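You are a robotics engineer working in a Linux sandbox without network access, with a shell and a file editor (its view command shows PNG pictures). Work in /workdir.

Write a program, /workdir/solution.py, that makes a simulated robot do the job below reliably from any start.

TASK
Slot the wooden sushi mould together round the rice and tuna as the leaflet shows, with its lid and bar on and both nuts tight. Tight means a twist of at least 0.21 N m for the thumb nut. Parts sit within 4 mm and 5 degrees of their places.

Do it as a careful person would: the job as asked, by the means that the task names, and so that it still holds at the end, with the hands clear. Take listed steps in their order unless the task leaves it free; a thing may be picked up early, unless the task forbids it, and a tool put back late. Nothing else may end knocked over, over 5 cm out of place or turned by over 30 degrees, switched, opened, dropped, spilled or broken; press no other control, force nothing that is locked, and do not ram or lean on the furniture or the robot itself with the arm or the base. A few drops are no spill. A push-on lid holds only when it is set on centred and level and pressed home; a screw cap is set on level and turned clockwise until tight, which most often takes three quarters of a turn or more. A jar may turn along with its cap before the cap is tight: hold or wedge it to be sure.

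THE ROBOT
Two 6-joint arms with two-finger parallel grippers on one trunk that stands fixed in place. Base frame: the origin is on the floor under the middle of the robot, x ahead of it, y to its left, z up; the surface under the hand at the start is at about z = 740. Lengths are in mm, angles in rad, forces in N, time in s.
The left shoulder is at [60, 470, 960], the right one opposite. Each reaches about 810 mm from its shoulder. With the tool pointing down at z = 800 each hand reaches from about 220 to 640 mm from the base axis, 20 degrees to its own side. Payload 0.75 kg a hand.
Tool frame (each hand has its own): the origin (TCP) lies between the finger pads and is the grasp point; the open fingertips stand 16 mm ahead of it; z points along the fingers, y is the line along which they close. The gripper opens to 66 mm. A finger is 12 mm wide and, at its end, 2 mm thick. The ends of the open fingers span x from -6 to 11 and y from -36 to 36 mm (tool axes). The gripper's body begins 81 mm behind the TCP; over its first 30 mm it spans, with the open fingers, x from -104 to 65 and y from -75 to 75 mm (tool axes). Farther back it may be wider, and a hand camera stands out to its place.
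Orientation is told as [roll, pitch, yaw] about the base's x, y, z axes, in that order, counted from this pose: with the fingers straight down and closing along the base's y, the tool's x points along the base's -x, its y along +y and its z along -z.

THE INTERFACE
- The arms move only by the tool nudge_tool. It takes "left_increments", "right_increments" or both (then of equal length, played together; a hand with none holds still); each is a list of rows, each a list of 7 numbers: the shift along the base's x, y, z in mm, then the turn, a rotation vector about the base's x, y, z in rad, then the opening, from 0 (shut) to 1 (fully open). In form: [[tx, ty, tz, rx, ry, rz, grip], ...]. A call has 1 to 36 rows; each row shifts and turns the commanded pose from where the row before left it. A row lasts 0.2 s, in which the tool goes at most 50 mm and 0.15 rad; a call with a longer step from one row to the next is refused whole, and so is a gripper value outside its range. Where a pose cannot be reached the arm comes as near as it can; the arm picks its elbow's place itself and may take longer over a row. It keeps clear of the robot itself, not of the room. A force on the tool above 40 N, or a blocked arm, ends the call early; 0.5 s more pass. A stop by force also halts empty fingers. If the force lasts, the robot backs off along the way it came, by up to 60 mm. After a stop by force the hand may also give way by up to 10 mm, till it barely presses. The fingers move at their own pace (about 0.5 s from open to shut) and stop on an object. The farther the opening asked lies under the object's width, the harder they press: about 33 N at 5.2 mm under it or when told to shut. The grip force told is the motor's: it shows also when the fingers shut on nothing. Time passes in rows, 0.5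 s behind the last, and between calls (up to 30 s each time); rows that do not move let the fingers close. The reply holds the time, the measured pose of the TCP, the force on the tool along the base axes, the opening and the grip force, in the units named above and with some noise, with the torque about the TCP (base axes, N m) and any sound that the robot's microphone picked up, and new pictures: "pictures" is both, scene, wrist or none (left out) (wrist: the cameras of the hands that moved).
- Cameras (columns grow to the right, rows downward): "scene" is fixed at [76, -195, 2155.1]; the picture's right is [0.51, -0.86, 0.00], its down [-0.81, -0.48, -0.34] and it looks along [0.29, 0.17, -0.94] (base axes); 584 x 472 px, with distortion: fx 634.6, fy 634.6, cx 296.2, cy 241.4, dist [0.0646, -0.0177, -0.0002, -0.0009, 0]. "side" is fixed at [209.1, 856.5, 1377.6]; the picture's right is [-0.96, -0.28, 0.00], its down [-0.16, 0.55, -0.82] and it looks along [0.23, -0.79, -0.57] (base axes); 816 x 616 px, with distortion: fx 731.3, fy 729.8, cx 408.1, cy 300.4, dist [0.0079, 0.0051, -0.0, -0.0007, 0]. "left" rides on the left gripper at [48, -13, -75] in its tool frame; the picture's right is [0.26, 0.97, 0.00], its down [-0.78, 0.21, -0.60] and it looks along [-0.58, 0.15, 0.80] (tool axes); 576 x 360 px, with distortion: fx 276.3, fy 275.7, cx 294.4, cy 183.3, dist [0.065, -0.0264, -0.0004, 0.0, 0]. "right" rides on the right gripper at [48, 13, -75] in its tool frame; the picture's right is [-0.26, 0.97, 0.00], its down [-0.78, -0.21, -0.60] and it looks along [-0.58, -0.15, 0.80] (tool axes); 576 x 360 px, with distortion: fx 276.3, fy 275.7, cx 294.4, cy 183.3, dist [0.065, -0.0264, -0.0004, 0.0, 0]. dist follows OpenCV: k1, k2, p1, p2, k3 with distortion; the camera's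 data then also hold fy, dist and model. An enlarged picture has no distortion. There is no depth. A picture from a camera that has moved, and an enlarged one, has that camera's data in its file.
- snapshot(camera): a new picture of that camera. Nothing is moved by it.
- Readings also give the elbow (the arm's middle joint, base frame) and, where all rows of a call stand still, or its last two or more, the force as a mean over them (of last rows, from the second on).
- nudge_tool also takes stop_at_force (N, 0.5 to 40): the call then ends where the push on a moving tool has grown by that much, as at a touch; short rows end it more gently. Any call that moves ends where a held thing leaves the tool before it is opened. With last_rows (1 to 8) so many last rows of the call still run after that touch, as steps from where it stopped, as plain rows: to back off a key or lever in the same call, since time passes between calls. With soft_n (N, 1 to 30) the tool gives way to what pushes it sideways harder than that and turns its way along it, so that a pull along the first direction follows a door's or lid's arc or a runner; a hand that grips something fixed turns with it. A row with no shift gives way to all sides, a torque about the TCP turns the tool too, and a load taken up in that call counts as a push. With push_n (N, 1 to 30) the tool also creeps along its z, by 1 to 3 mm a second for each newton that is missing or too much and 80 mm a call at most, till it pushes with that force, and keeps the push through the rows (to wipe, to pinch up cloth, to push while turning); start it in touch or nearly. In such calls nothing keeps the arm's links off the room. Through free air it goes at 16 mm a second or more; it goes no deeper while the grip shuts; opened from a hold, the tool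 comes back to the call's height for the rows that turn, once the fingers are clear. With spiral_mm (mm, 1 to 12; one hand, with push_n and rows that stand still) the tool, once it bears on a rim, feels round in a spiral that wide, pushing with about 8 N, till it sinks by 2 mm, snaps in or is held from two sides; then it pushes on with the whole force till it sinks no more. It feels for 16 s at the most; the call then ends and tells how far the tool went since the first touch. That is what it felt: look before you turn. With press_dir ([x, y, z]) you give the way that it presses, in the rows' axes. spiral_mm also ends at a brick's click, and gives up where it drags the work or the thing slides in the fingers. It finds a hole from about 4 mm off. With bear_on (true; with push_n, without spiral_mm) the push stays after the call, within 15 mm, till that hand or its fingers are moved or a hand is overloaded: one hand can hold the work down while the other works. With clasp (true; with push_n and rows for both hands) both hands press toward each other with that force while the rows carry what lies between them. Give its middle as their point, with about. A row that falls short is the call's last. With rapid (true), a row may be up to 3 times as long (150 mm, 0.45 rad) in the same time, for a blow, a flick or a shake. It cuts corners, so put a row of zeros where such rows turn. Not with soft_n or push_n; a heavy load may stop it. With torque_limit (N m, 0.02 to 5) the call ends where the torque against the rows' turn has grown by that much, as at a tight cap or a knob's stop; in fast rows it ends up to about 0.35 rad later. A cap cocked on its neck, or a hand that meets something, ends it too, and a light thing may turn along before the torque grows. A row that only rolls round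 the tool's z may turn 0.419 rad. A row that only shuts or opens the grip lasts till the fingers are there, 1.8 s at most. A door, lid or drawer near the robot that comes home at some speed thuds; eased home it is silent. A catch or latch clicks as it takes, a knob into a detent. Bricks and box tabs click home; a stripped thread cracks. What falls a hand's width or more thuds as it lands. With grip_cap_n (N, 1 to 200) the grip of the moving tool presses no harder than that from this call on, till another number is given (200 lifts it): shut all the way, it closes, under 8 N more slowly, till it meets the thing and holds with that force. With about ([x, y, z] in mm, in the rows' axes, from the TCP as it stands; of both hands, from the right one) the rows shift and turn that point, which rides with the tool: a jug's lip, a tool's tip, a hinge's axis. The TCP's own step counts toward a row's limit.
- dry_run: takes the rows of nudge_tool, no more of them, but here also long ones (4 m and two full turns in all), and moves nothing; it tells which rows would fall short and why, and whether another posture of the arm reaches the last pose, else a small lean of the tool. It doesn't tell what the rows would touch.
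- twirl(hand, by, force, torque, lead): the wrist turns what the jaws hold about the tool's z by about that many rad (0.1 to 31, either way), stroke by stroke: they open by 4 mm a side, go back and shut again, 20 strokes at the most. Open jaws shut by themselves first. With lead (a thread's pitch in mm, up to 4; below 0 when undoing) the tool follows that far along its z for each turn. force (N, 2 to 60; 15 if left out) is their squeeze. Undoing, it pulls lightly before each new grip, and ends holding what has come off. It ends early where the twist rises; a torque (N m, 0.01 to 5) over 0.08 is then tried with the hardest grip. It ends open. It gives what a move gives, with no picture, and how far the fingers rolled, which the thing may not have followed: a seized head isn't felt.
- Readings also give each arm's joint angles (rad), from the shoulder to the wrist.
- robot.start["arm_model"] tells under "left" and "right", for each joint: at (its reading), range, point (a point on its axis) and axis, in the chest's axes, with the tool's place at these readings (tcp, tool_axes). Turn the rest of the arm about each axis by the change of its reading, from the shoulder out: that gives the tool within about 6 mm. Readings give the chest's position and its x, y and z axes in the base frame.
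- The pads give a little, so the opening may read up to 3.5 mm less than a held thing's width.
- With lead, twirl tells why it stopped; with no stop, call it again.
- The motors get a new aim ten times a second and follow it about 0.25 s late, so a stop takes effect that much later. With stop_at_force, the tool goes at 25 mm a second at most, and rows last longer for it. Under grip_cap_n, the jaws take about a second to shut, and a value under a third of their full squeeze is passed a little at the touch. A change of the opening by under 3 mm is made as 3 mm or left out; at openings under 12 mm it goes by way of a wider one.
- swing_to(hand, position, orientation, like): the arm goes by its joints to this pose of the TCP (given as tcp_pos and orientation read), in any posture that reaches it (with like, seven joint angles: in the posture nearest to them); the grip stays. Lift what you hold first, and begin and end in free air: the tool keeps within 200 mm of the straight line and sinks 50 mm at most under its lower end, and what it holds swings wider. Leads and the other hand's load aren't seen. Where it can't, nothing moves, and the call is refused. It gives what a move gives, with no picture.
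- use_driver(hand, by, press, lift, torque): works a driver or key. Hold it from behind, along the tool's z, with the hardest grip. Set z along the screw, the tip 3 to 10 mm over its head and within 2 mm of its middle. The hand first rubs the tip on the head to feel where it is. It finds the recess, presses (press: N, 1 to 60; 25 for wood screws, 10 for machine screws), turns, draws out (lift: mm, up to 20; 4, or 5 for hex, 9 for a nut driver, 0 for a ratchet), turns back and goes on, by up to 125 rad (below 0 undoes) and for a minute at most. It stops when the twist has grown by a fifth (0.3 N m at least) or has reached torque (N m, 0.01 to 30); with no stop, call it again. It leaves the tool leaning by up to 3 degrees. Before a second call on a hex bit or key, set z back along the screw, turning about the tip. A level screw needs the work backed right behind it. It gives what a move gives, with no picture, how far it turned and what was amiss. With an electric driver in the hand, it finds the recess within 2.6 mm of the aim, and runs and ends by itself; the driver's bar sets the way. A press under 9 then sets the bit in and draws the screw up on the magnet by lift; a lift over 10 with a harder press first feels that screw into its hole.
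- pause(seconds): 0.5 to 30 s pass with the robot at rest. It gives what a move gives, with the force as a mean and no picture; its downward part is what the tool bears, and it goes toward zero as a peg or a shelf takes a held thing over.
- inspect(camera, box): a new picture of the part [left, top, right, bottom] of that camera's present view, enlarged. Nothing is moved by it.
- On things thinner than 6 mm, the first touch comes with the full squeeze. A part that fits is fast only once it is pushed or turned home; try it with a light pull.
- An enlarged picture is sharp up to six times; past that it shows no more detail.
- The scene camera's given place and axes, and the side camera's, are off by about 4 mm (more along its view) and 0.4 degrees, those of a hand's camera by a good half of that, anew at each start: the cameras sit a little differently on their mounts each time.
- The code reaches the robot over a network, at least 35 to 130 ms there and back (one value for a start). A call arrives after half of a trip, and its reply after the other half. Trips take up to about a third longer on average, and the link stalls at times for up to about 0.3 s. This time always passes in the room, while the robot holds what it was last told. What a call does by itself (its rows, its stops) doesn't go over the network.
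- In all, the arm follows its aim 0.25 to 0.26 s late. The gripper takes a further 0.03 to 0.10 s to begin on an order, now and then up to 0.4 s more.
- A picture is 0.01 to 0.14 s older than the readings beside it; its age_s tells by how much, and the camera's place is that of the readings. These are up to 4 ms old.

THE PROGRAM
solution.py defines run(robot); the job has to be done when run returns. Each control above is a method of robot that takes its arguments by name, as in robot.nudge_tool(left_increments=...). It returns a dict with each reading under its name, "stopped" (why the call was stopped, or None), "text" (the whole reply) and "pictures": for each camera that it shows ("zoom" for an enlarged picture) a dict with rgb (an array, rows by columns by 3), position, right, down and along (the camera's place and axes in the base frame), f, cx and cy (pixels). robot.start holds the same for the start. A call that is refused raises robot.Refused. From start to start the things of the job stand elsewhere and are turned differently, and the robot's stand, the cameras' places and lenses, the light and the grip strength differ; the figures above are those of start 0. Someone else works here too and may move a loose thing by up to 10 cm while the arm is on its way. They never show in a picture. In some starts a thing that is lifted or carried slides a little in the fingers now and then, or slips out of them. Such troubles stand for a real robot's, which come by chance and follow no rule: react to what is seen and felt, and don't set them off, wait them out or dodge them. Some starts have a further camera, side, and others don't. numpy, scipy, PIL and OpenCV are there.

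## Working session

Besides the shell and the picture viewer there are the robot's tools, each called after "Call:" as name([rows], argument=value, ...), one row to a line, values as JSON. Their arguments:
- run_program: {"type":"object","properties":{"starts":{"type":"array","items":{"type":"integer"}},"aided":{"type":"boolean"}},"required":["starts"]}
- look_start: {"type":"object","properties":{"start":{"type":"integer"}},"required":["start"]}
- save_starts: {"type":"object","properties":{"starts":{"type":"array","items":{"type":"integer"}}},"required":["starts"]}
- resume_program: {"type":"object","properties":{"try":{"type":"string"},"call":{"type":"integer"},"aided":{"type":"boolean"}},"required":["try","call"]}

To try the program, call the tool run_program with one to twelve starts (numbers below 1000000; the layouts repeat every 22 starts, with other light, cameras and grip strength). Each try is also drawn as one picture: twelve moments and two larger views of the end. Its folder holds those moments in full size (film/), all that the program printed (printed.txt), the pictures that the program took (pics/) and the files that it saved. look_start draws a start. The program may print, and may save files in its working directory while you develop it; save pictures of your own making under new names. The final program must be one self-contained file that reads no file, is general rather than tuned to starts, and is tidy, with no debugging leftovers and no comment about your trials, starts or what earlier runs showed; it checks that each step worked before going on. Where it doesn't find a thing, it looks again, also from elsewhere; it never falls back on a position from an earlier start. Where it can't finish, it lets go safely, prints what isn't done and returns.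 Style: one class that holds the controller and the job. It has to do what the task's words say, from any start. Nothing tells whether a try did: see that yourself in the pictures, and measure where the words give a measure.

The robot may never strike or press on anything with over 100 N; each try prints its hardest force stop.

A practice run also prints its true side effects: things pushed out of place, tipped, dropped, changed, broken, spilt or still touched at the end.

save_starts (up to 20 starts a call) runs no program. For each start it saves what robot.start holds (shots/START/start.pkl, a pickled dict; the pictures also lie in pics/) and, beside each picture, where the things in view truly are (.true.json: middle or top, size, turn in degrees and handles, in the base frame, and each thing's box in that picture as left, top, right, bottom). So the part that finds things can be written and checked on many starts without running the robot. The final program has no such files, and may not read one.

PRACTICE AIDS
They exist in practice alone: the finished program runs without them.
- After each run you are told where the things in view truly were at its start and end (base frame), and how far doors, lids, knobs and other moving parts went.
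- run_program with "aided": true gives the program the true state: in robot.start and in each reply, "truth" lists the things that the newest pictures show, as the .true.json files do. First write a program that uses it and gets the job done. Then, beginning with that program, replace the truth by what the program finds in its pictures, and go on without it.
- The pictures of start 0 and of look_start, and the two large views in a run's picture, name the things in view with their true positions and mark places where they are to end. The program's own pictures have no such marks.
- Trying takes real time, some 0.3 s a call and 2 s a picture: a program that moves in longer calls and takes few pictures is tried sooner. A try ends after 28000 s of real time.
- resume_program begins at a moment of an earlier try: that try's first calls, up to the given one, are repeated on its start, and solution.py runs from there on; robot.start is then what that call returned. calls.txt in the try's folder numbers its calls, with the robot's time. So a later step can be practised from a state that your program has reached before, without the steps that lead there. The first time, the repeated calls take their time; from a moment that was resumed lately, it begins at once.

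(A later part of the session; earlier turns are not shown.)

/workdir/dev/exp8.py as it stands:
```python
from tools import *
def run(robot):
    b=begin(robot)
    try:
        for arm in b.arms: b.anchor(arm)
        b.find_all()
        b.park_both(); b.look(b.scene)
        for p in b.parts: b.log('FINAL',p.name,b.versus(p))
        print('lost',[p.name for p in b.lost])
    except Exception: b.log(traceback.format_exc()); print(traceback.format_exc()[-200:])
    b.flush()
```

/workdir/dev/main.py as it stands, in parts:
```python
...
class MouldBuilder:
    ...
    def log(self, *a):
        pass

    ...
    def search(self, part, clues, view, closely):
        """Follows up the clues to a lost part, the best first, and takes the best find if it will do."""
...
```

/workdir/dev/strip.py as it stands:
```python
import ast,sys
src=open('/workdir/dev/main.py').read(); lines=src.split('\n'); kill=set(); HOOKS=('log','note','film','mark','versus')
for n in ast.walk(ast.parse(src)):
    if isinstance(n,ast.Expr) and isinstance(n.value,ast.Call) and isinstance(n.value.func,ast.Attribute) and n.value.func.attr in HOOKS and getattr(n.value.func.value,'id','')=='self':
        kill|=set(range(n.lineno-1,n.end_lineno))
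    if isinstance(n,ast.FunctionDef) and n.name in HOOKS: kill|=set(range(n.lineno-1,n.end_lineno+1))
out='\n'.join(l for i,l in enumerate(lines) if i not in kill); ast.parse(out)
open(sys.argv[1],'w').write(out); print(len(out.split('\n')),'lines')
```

Call:
run_program(starts=[42,149,146,168,124,162,116,120,114,102], aided=true)

```text
start 42: the program ran to its end; ended at 141 s after 71 calls; force stops 0; side effects: none; picture: runs/041_start42/film.png
truly, at the start (base frame, mm): mould base middle [341.0, 135.0, 814.0], turned -72.0 degrees; rice bar middle [352.0, 476.0, 759.0], turned 57.0 degrees; tuna slice middle [516.0, 496.0, 751.0], turned -45.0 degrees; tuna slice middle [492.0, 296.0, 754.0], turned -90.0 degrees; long wall middle [392.0, -210.0, 774.0], turned -90.0 degrees; long wall middle [447.0, -210.0, 774.0], turned -90.0 degrees; end wall middle [507.0, -165.0, 774.0], turned -90.0 degrees; end wall middle [562.0, -165.0, 774.0], turned -90.0 degrees; mould lid middle [646.0, 416.0, 765.0], turned -50.0 degrees; clamp bar middle [567.0, 70.0, 756.0], turned -90.0 degrees; thumb nut middle [637.0, -166.0, 757.0], turned 75.0 degrees; thumb nut middle [514.0, -21.0, 757.0], turned 19.0 degrees; black cutting board middle [507.0, 70.0, 748.0], turned -90.0 degrees
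truly, at the end (base frame, mm): mould base middle [341.0, 135.0, 814.0], turned -72.0 degrees; rice bar middle [352.0, 476.0, 759.0], turned 57.0 degrees; tuna slice middle [516.0, 496.0, 751.0], turned -45.0 degrees; tuna slice middle [492.0, 296.0, 754.0], turned -90.0 degrees; long wall middle [392.0, -210.0, 774.0], turned -90.0 degrees; long wall middle [447.0, -210.0, 774.0], turned -90.0 degrees; end wall middle [507.0, -165.0, 774.0], turned -90.0 degrees; end wall middle [562.0, -165.0, 774.0], turned -90.0 degrees; mould lid middle [646.0, 416.0, 765.0], turned -50.0 degrees; clamp bar middle [567.0, 70.0, 756.0], turned -90.0 degrees; thumb nut middle [637.0, -166.0, 757.0], turned 75.0 degrees; thumb nut middle [514.0, -21.0, 757.0], turned 19.0 degrees
lost []

start 149: the program ran to its end; ended at 229 s after 102 calls; force stops 0; side effects: none; picture: runs/041_start149/film.png
truly, at the start (base frame, mm): mould base middle [373.0, 47.0, 815.0], turned 6.0 degrees; rice bar middle [413.0, 456.0, 761.0], turned -21.0 degrees; tuna slice middle [542.0, 471.0, 754.0], turned 94.0 degrees; tuna slice middle [493.0, 322.0, 754.0], turned -90.0 degrees; long wall middle [391.0, -183.0, 774.0], turned -90.0 degrees; long wall middle [446.0, -184.0, 774.0], turned -90.0 degrees; end wall middle [506.0, -139.0, 774.0], turned -90.0 degrees; end wall middle [561.0, -139.0, 774.0], turned -90.0 degrees; mould lid middle [665.0, 476.0, 764.0], turned 88.0 degrees; clamp bar middle [567.0, 96.0, 756.0], turned -90.0 degrees; thumb nut middle [634.0, -285.0, 757.0], turned 158.0 degrees; thumb nut middle [656.0, -190.0, 757.0], turned 130.0 degrees; black cutting board middle [507.0, 96.0, 748.0], turned -90.0 degrees; sushi mould leaflet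 middle [780.0, 120.0, 873.0], turned -90.0 degrees
truly, at the end (base frame, mm): mould base middle [373.0, 47.0, 815.0], turned 6.0 degrees; rice bar middle [413.0, 456.0, 761.0], turned -21.0 degrees; tuna slice middle [542.0, 471.0, 754.0], turned 94.0 degrees; tuna slice middle [493.0, 322.0, 754.0], turned -90.0 degrees; long wall middle [391.0, -183.0, 774.0], turned -90.0 degrees; long wall middle [446.0, -184.0, 774.0], turned -90.0 degrees; end wall middle [506.0, -139.0, 774.0], turned -90.0 degrees; end wall middle [561.0, -139.0, 774.0], turned -90.0 degrees; mould lid middle [665.0, 476.0, 764.0], turned 88.0 degrees; clamp bar middle [567.0, 96.0, 756.0], turned -90.0 degrees; thumb nut middle [634.0, -285.0, 757.0], turned 158.0 degrees; thumb nut middle [656.0, -190.0, 757.0], turned 130.0 degrees
lost []

start 146: the program ran to its end; ended at 91 s after 51 calls; force stops 0; side effects: none; picture: runs/041_start146/film.png
truly, at the start (base frame, mm): mould base middle [397.0, 149.0, 814.0], turned 97.0 degrees; rice bar middle [373.0, 428.0, 752.0], turned 84.0 degrees; tuna slice middle [541.0, 459.0, 754.0], turned -89.0 degrees; tuna slice middle [556.0, 339.0, 754.0], turned 86.0 degrees; long wall middle [449.0, -157.0, 774.0], turned -89.0 degrees; long wall middle [504.0, -156.0, 774.0], turned -89.0 degrees; end wall middle [563.0, -110.0, 774.0], turned -89.0 degrees; end wall middle [618.0, -109.0, 774.0], turned -89.0 degrees; mould lid middle [624.0, 436.0, 765.0], turned -86.0 degrees; clamp bar middle [696.0, 267.0, 756.0], turned -87.0 degrees; thumb nut middle [618.0, -267.0, 757.0], turned 142.0 degrees; thumb nut middle [552.0, -313.0, 748.0], turned -18.0 degrees; black cutting board middle [560.0, 125.0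, 748.0], turned -89.0 degrees
truly, at the end (base frame, mm): mould base middle [397.0, 149.0, 814.0], turned 97.0 degrees; rice bar middle [373.0, 428.0, 752.0], turned 84.0 degrees; tuna slice middle [541.0, 459.0, 754.0], turned -89.0 degrees; tuna slice middle [556.0, 339.0, 754.0], turned 86.0 degrees; long wall middle [449.0, -157.0, 774.0], turned -89.0 degrees; long wall middle [504.0, -156.0, 774.0], turned -89.0 degrees; end wall middle [563.0, -110.0, 774.0], turned -89.0 degrees; end wall middle [618.0, -109.0, 774.0], turned -89.0 degrees; mould lid middle [624.0, 436.0, 765.0], turned -86.0 degrees; clamp bar middle [696.0, 267.0, 756.0], turned -87.0 degrees; thumb nut middle [618.0, -267.0, 757.0], turned 142.0 degrees; thumb nut middle [552.0, -313.0, 748.0], turned -18.0 degrees
lost []

start 168: the program ran to its end; ended at 86 s after 50 calls; force stops 0; side effects: none; picture: runs/041_start168/film.png
truly, at the start (base frame, mm): mould base middle [397.0, 149.0, 814.0], turned 97.0 degrees; rice bar middle [373.0, 428.0, 752.0], turned 84.0 degrees; tuna slice middle [541.0, 459.0, 754.0], turned -89.0 degrees; tuna slice middle [556.0, 339.0, 754.0], turned 86.0 degrees; long wall middle [449.0, -157.0, 774.0], turned -89.0 degrees; long wall middle [504.0, -156.0, 774.0], turned -89.0 degrees; end wall middle [563.0, -110.0, 774.0], turned -89.0 degrees; end wall middle [618.0, -109.0, 774.0], turned -89.0 degrees; mould lid middle [624.0, 436.0, 765.0], turned -86.0 degrees; clamp bar middle [696.0, 267.0, 756.0], turned -87.0 degrees; thumb nut middle [618.0, -267.0, 757.0], turned 142.0 degrees; thumb nut middle [552.0, -313.0, 748.0], turned -18.0 degrees; black cutting board middle [560.0, 125.0, 748.0], turned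 -89.0 degrees
truly, at the end (base frame, mm): mould base middle [397.0, 149.0, 814.0], turned 97.0 degrees; rice bar middle [373.0, 428.0, 752.0], turned 84.0 degrees; tuna slice middle [541.0, 459.0, 754.0], turned -89.0 degrees; tuna slice middle [556.0, 339.0, 754.0], turned 86.0 degrees; long wall middle [449.0, -157.0, 774.0], turned -89.0 degrees; long wall middle [504.0, -156.0, 774.0], turned -89.0 degrees; end wall middle [563.0, -110.0, 774.0], turned -89.0 degrees; end wall middle [618.0, -109.0, 774.0], turned -89.0 degrees; mould lid middle [624.0, 436.0, 765.0], turned -86.0 degrees; clamp bar middle [696.0, 267.0, 756.0], turned -87.0 degrees; thumb nut middle [618.0, -267.0, 757.0], turned 142.0 degrees; thumb nut middle [552.0, -313.0, 748.0], turned -18.0 degrees
lost []

start 124: the program ran to its end; ended at 88 s after 50 calls; force stops 0; side effects: none; picture: runs/041_start124/film.png
truly, at the start (base frame, mm): mould base middle [397.0, 149.0, 814.0], turned 97.0 degrees; rice bar middle [373.0, 428.0, 752.0], turned 84.0 degrees; tuna slice middle [541.0, 459.0, 754.0], turned -89.0 degrees; tuna slice middle [556.0, 339.0, 754.0], turned 86.0 degrees; long wall middle [449.0, -157.0, 774.0], turned -89.0 degrees; long wall middle [504.0, -156.0, 774.0], turned -89.0 degrees; end wall middle [563.0, -110.0, 774.0], turned -89.0 degrees; end wall middle [618.0, -109.0, 774.0], turned -89.0 degrees; mould lid middle [624.0, 436.0, 765.0], turned -86.0 degrees; clamp bar middle [696.0, 267.0, 756.0], turned -87.0 degrees; thumb nut middle [618.0, -267.0, 757.0], turned 142.0 degrees; thumb nut middle [552.0, -313.0, 748.0], turned -18.0 degrees; black cutting board middle [560.0, 125.0, 748.0], turned -89.0 degrees
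truly, at the end (base frame, mm): mould base middle [397.0, 149.0, 814.0], turned 97.0 degrees; rice bar middle [373.0, 428.0, 752.0], turned 84.0 degrees; tuna slice middle [541.0, 459.0, 754.0], turned -89.0 degrees; tuna slice middle [556.0, 339.0, 754.0], turned 86.0 degrees; long wall middle [449.0, -157.0, 774.0], turned -89.0 degrees; long wall middle [504.0, -156.0, 774.0], turned -89.0 degrees; end wall middle [563.0, -110.0, 774.0], turned -89.0 degrees; end wall middle [618.0, -109.0, 774.0], turned -89.0 degrees; mould lid middle [624.0, 436.0, 765.0], turned -86.0 degrees; clamp bar middle [696.0, 267.0, 756.0], turned -87.0 degrees; thumb nut middle [618.0, -267.0, 757.0], turned 142.0 degrees; thumb nut middle [552.0, -313.0, 748.0], turned -18.0 degrees
lost []

start 162: the program ran to its end; ended at 86 s after 49 calls; force stops 0; side effects: none; picture: runs/041_start162/film.png
truly, at the start (base frame, mm): mould base middle [419.0, 37.0, 815.0], turned 105.0 degrees; rice bar middle [432.0, 462.0, 752.0], turned 169.0 degrees; tuna slice middle [570.0, 251.0, 754.0], turned 7.0 degrees; tuna slice middle [473.0, 293.0, 754.0], turned 86.0 degrees; long wall middle [392.0, -260.0, 774.0], turned -90.0 degrees; long wall middle [447.0, -260.0, 774.0], turned -90.0 degrees; end wall middle [507.0, -215.0, 774.0], turned -90.0 degrees; end wall middle [562.0, -215.0, 774.0], turned -90.0 degrees; mould lid middle [579.0, 374.0, 765.0], turned 89.0 degrees; clamp bar middle [567.0, 20.0, 756.0], turned -90.0 degrees; thumb nut middle [627.0, -291.0, 757.0], turned -18.0 degrees; thumb nut middle [519.0, -418.0, 748.0], turned -67.0 degrees; black cutting board middle [507.0, 20.0, 748.0], turned -90.0 degrees
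truly, at the end (base frame, mm): mould base middle [419.0, 37.0, 815.0], turned 105.0 degrees; rice bar middle [432.0, 462.0, 752.0], turned 169.0 degrees; tuna slice middle [570.0, 251.0, 754.0], turned 7.0 degrees; tuna slice middle [473.0, 293.0, 754.0], turned 86.0 degrees; long wall middle [392.0, -260.0, 774.0], turned -90.0 degrees; long wall middle [447.0, -260.0, 774.0], turned -90.0 degrees; end wall middle [507.0, -215.0, 774.0], turned -90.0 degrees; end wall middle [562.0, -215.0, 774.0], turned -90.0 degrees; mould lid middle [579.0, 374.0, 765.0], turned 89.0 degrees; clamp bar middle [567.0, 20.0, 756.0], turned -90.0 degrees; thumb nut middle [627.0, -291.0, 757.0], turned -18.0 degrees; thumb nut middle [519.0, -418.0, 748.0], turned -67.0 degrees
lost []

start 116: the program ran to its end; ended at 91 s after 51 calls; force stops 0; side effects: none; picture: runs/041_start116/film.png
truly, at the start (base frame, mm): mould base middle [396.0, 139.0, 815.0], turned -154.0 degrees; rice bar middle [336.0, 437.0, 760.0], turned -6.0 degrees; tuna slice middle [659.0, 385.0, 752.0], turned -94.0 degrees; tuna slice middle [390.0, 308.0, 754.0], turned 16.0 degrees; long wall middle [398.0, -173.0, 774.0], turned -89.0 degrees; long wall middle [453.0, -172.0, 774.0], turned -89.0 degrees; end wall middle [512.0, -126.0, 774.0], turned -89.0 degrees; end wall middle [567.0, -124.0, 774.0], turned -89.0 degrees; mould lid middle [511.0, 473.0, 765.0], turned -121.0 degrees; clamp bar middle [631.0, 100.0, 756.0], turned 90.0 degrees; thumb nut middle [583.0, -249.0, 757.0], turned -109.0 degrees; thumb nut middle [658.0, -142.0, 757.0], turned 1.0 degrees; black cutting board middle [507.0, 109.0, 748.0], turned -89.0 degrees
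truly, at the end (base frame, mm): mould base middle [396.0, 139.0, 815.0], turned -154.0 degrees; rice bar middle [336.0, 437.0, 760.0], turned -6.0 degrees; tuna slice middle [659.0, 385.0, 752.0], turned -94.0 degrees; tuna slice middle [390.0, 308.0, 754.0], turned 16.0 degrees; long wall middle [398.0, -173.0, 774.0], turned -89.0 degrees; long wall middle [453.0, -172.0, 774.0], turned -89.0 degrees; end wall middle [512.0, -126.0, 774.0], turned -89.0 degrees; end wall middle [567.0, -124.0, 774.0], turned -89.0 degrees; mould lid middle [511.0, 473.0, 765.0], turned -121.0 degrees; clamp bar middle [631.0, 100.0, 756.0], turned 90.0 degrees; thumb nut middle [583.0, -249.0, 757.0], turned -109.0 degrees; thumb nut middle [658.0, -142.0, 757.0], turned 1.0 degrees
lost []

start 120: the program ran to its end; ended at 123 s after 65 calls; force stops 0; side effects: none; picture: runs/041_start120/film.png
truly, at the start (base frame, mm): mould base middle [359.0, 142.0, 815.0], turned -4.0 degrees; rice bar middle [478.0, 531.0, 759.0], turned -44.0 degrees; tuna slice middle [665.0, 392.0, 754.0], turned -55.0 degrees; tuna slice middle [346.0, 296.0, 753.0], turned -38.0 degrees; long wall middle [384.0, -164.0, 774.0], turned -91.0 degrees; long wall middle [439.0, -165.0, 774.0], turned -91.0 degrees; end wall middle [500.0, -122.0, 774.0], turned -91.0 degrees; end wall middle [555.0, -123.0, 774.0], turned -91.0 degrees; mould lid middle [585.0, 392.0, 765.0], turned -91.0 degrees; clamp bar middle [565.0, 112.0, 756.0], turned -91.0 degrees; thumb nut middle [605.0, -146.0, 757.0], turned 27.0 degrees; thumb nut middle [625.0, -199.0, 757.0], turned -157.0 degrees; black cutting board middle [505.0, 113.0, 748.0], turned -91.0 degrees; sushi mould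 leaflet middle [780.0, 120.0, 873.0], turned -90.0 degrees
truly, at the end (base frame, mm): mould base middle [359.0, 142.0, 815.0], turned -4.0 degrees; rice bar middle [478.0, 531.0, 759.0], turned -44.0 degrees; tuna slice middle [665.0, 392.0, 754.0], turned -55.0 degrees; tuna slice middle [346.0, 296.0, 753.0], turned -38.0 degrees; long wall middle [384.0, -164.0, 774.0], turned -91.0 degrees; long wall middle [439.0, -165.0, 774.0], turned -91.0 degrees; end wall middle [500.0, -122.0, 774.0], turned -91.0 degrees; end wall middle [555.0, -123.0, 774.0], turned -91.0 degrees; mould lid middle [585.0, 392.0, 765.0], turned -91.0 degrees; clamp bar middle [565.0, 112.0, 756.0], turned -91.0 degrees; thumb nut middle [605.0, -146.0, 757.0], turned 27.0 degrees; thumb nut middle [625.0, -199.0, 757.0], turned -157.0 degrees
lost []

start 114: the program ran to its end; ended at 87 s after 50 calls; force stops 0; side effects: none; picture: runs/041_start114/film.png
truly, at the start (base frame, mm): mould base middle [350.0, 119.0, 815.0], turned -137.0 degrees; rice bar middle [368.0, 423.0, 761.0], turned 48.0 degrees; tuna slice middle [494.0, 447.0, 754.0], turned -92.0 degrees; tuna slice middle [543.0, 345.0, 754.0], turned -131.0 degrees; long wall middle [371.0, -163.0, 774.0], turned -92.0 degrees; long wall middle [426.0, -165.0, 774.0], turned -92.0 degrees; end wall middle [487.0, -122.0, 774.0], turned -92.0 degrees; end wall middle [542.0, -124.0, 774.0], turned -92.0 degrees; mould lid middle [626.0, 440.0, 765.0], turned -14.0 degrees; clamp bar middle [620.0, -73.0, 756.0], turned -84.0 degrees; thumb nut middle [613.0, -289.0, 757.0], turned -6.0 degrees; thumb nut middle [501.0, -216.0, 757.0], turned -129.0 degrees; black cutting board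 middle [496.0, 113.0, 748.0], turned -92.0 degrees
truly, at the end (base frame, mm): mould base middle [350.0, 119.0, 815.0], turned -137.0 degrees; rice bar middle [368.0, 423.0, 761.0], turned 48.0 degrees; tuna slice middle [494.0, 447.0, 754.0], turned -92.0 degrees; tuna slice middle [543.0, 345.0, 754.0], turned -131.0 degrees; long wall middle [371.0, -163.0, 774.0], turned -92.0 degrees; long wall middle [426.0, -165.0, 774.0], turned -92.0 degrees; end wall middle [487.0, -122.0, 774.0], turned -92.0 degrees; end wall middle [542.0, -124.0, 774.0], turned -92.0 degrees; mould lid middle [626.0, 440.0, 765.0], turned -14.0 degrees; clamp bar middle [620.0, -73.0, 756.0], turned -84.0 degrees; thumb nut middle [613.0, -289.0, 757.0], turned -6.0 degrees; thumb nut middle [501.0, -216.0, 757.0], turned -129.0 degrees
lost []

start 102: the program ran to its end; ended at 113 s after 63 calls; force stops 0; side effects: none; picture: runs/041_start102/film.png
truly, at the start (base frame, mm): mould base middle [397.0, 149.0, 814.0], turned 97.0 degrees; rice bar middle [373.0, 428.0, 752.0], turned 84.0 degrees; tuna slice middle [541.0, 459.0, 754.0], turned -89.0 degrees; tuna slice middle [556.0, 339.0, 754.0], turned 86.0 degrees; long wall middle [449.0, -157.0, 774.0], turned -89.0 degrees; long wall middle [504.0, -156.0, 774.0], turned -89.0 degrees; end wall middle [563.0, -110.0, 774.0], turned -89.0 degrees; end wall middle [618.0, -109.0, 774.0], turned -89.0 degrees; mould lid middle [624.0, 436.0, 765.0], turned -86.0 degrees; clamp bar middle [696.0, 267.0, 756.0], turned -87.0 degrees; thumb nut middle [618.0, -267.0, 757.0], turned 142.0 degrees; thumb nut middle [552.0, -313.0, 748.0], turned -18.0 degrees; black cutting board middle [560.0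, 125.0, 748.0], turned -89.0 degrees
truly, at the end (base frame, mm): mould base middle [397.0, 149.0, 814.0], turned 97.0 degrees; rice bar middle [373.0, 428.0, 752.0], turned 84.0 degrees; tuna slice middle [541.0, 459.0, 754.0], turned -89.0 degrees; tuna slice middle [556.0, 339.0, 754.0], turned 86.0 degrees; long wall middle [449.0, -157.0, 774.0], turned -89.0 degrees; long wall middle [504.0, -156.0, 774.0], turned -89.0 degrees; end wall middle [563.0, -110.0, 774.0], turned -89.0 degrees; end wall middle [618.0, -109.0, 774.0], turned -89.0 degrees; mould lid middle [624.0, 436.0, 765.0], turned -86.0 degrees; clamp bar middle [696.0, 267.0, 756.0], turned -87.0 degrees; thumb nut middle [618.0, -267.0, 757.0], turned 142.0 degrees; thumb nut middle [552.0, -313.0, 748.0], turned -18.0 degrees
lost []
```

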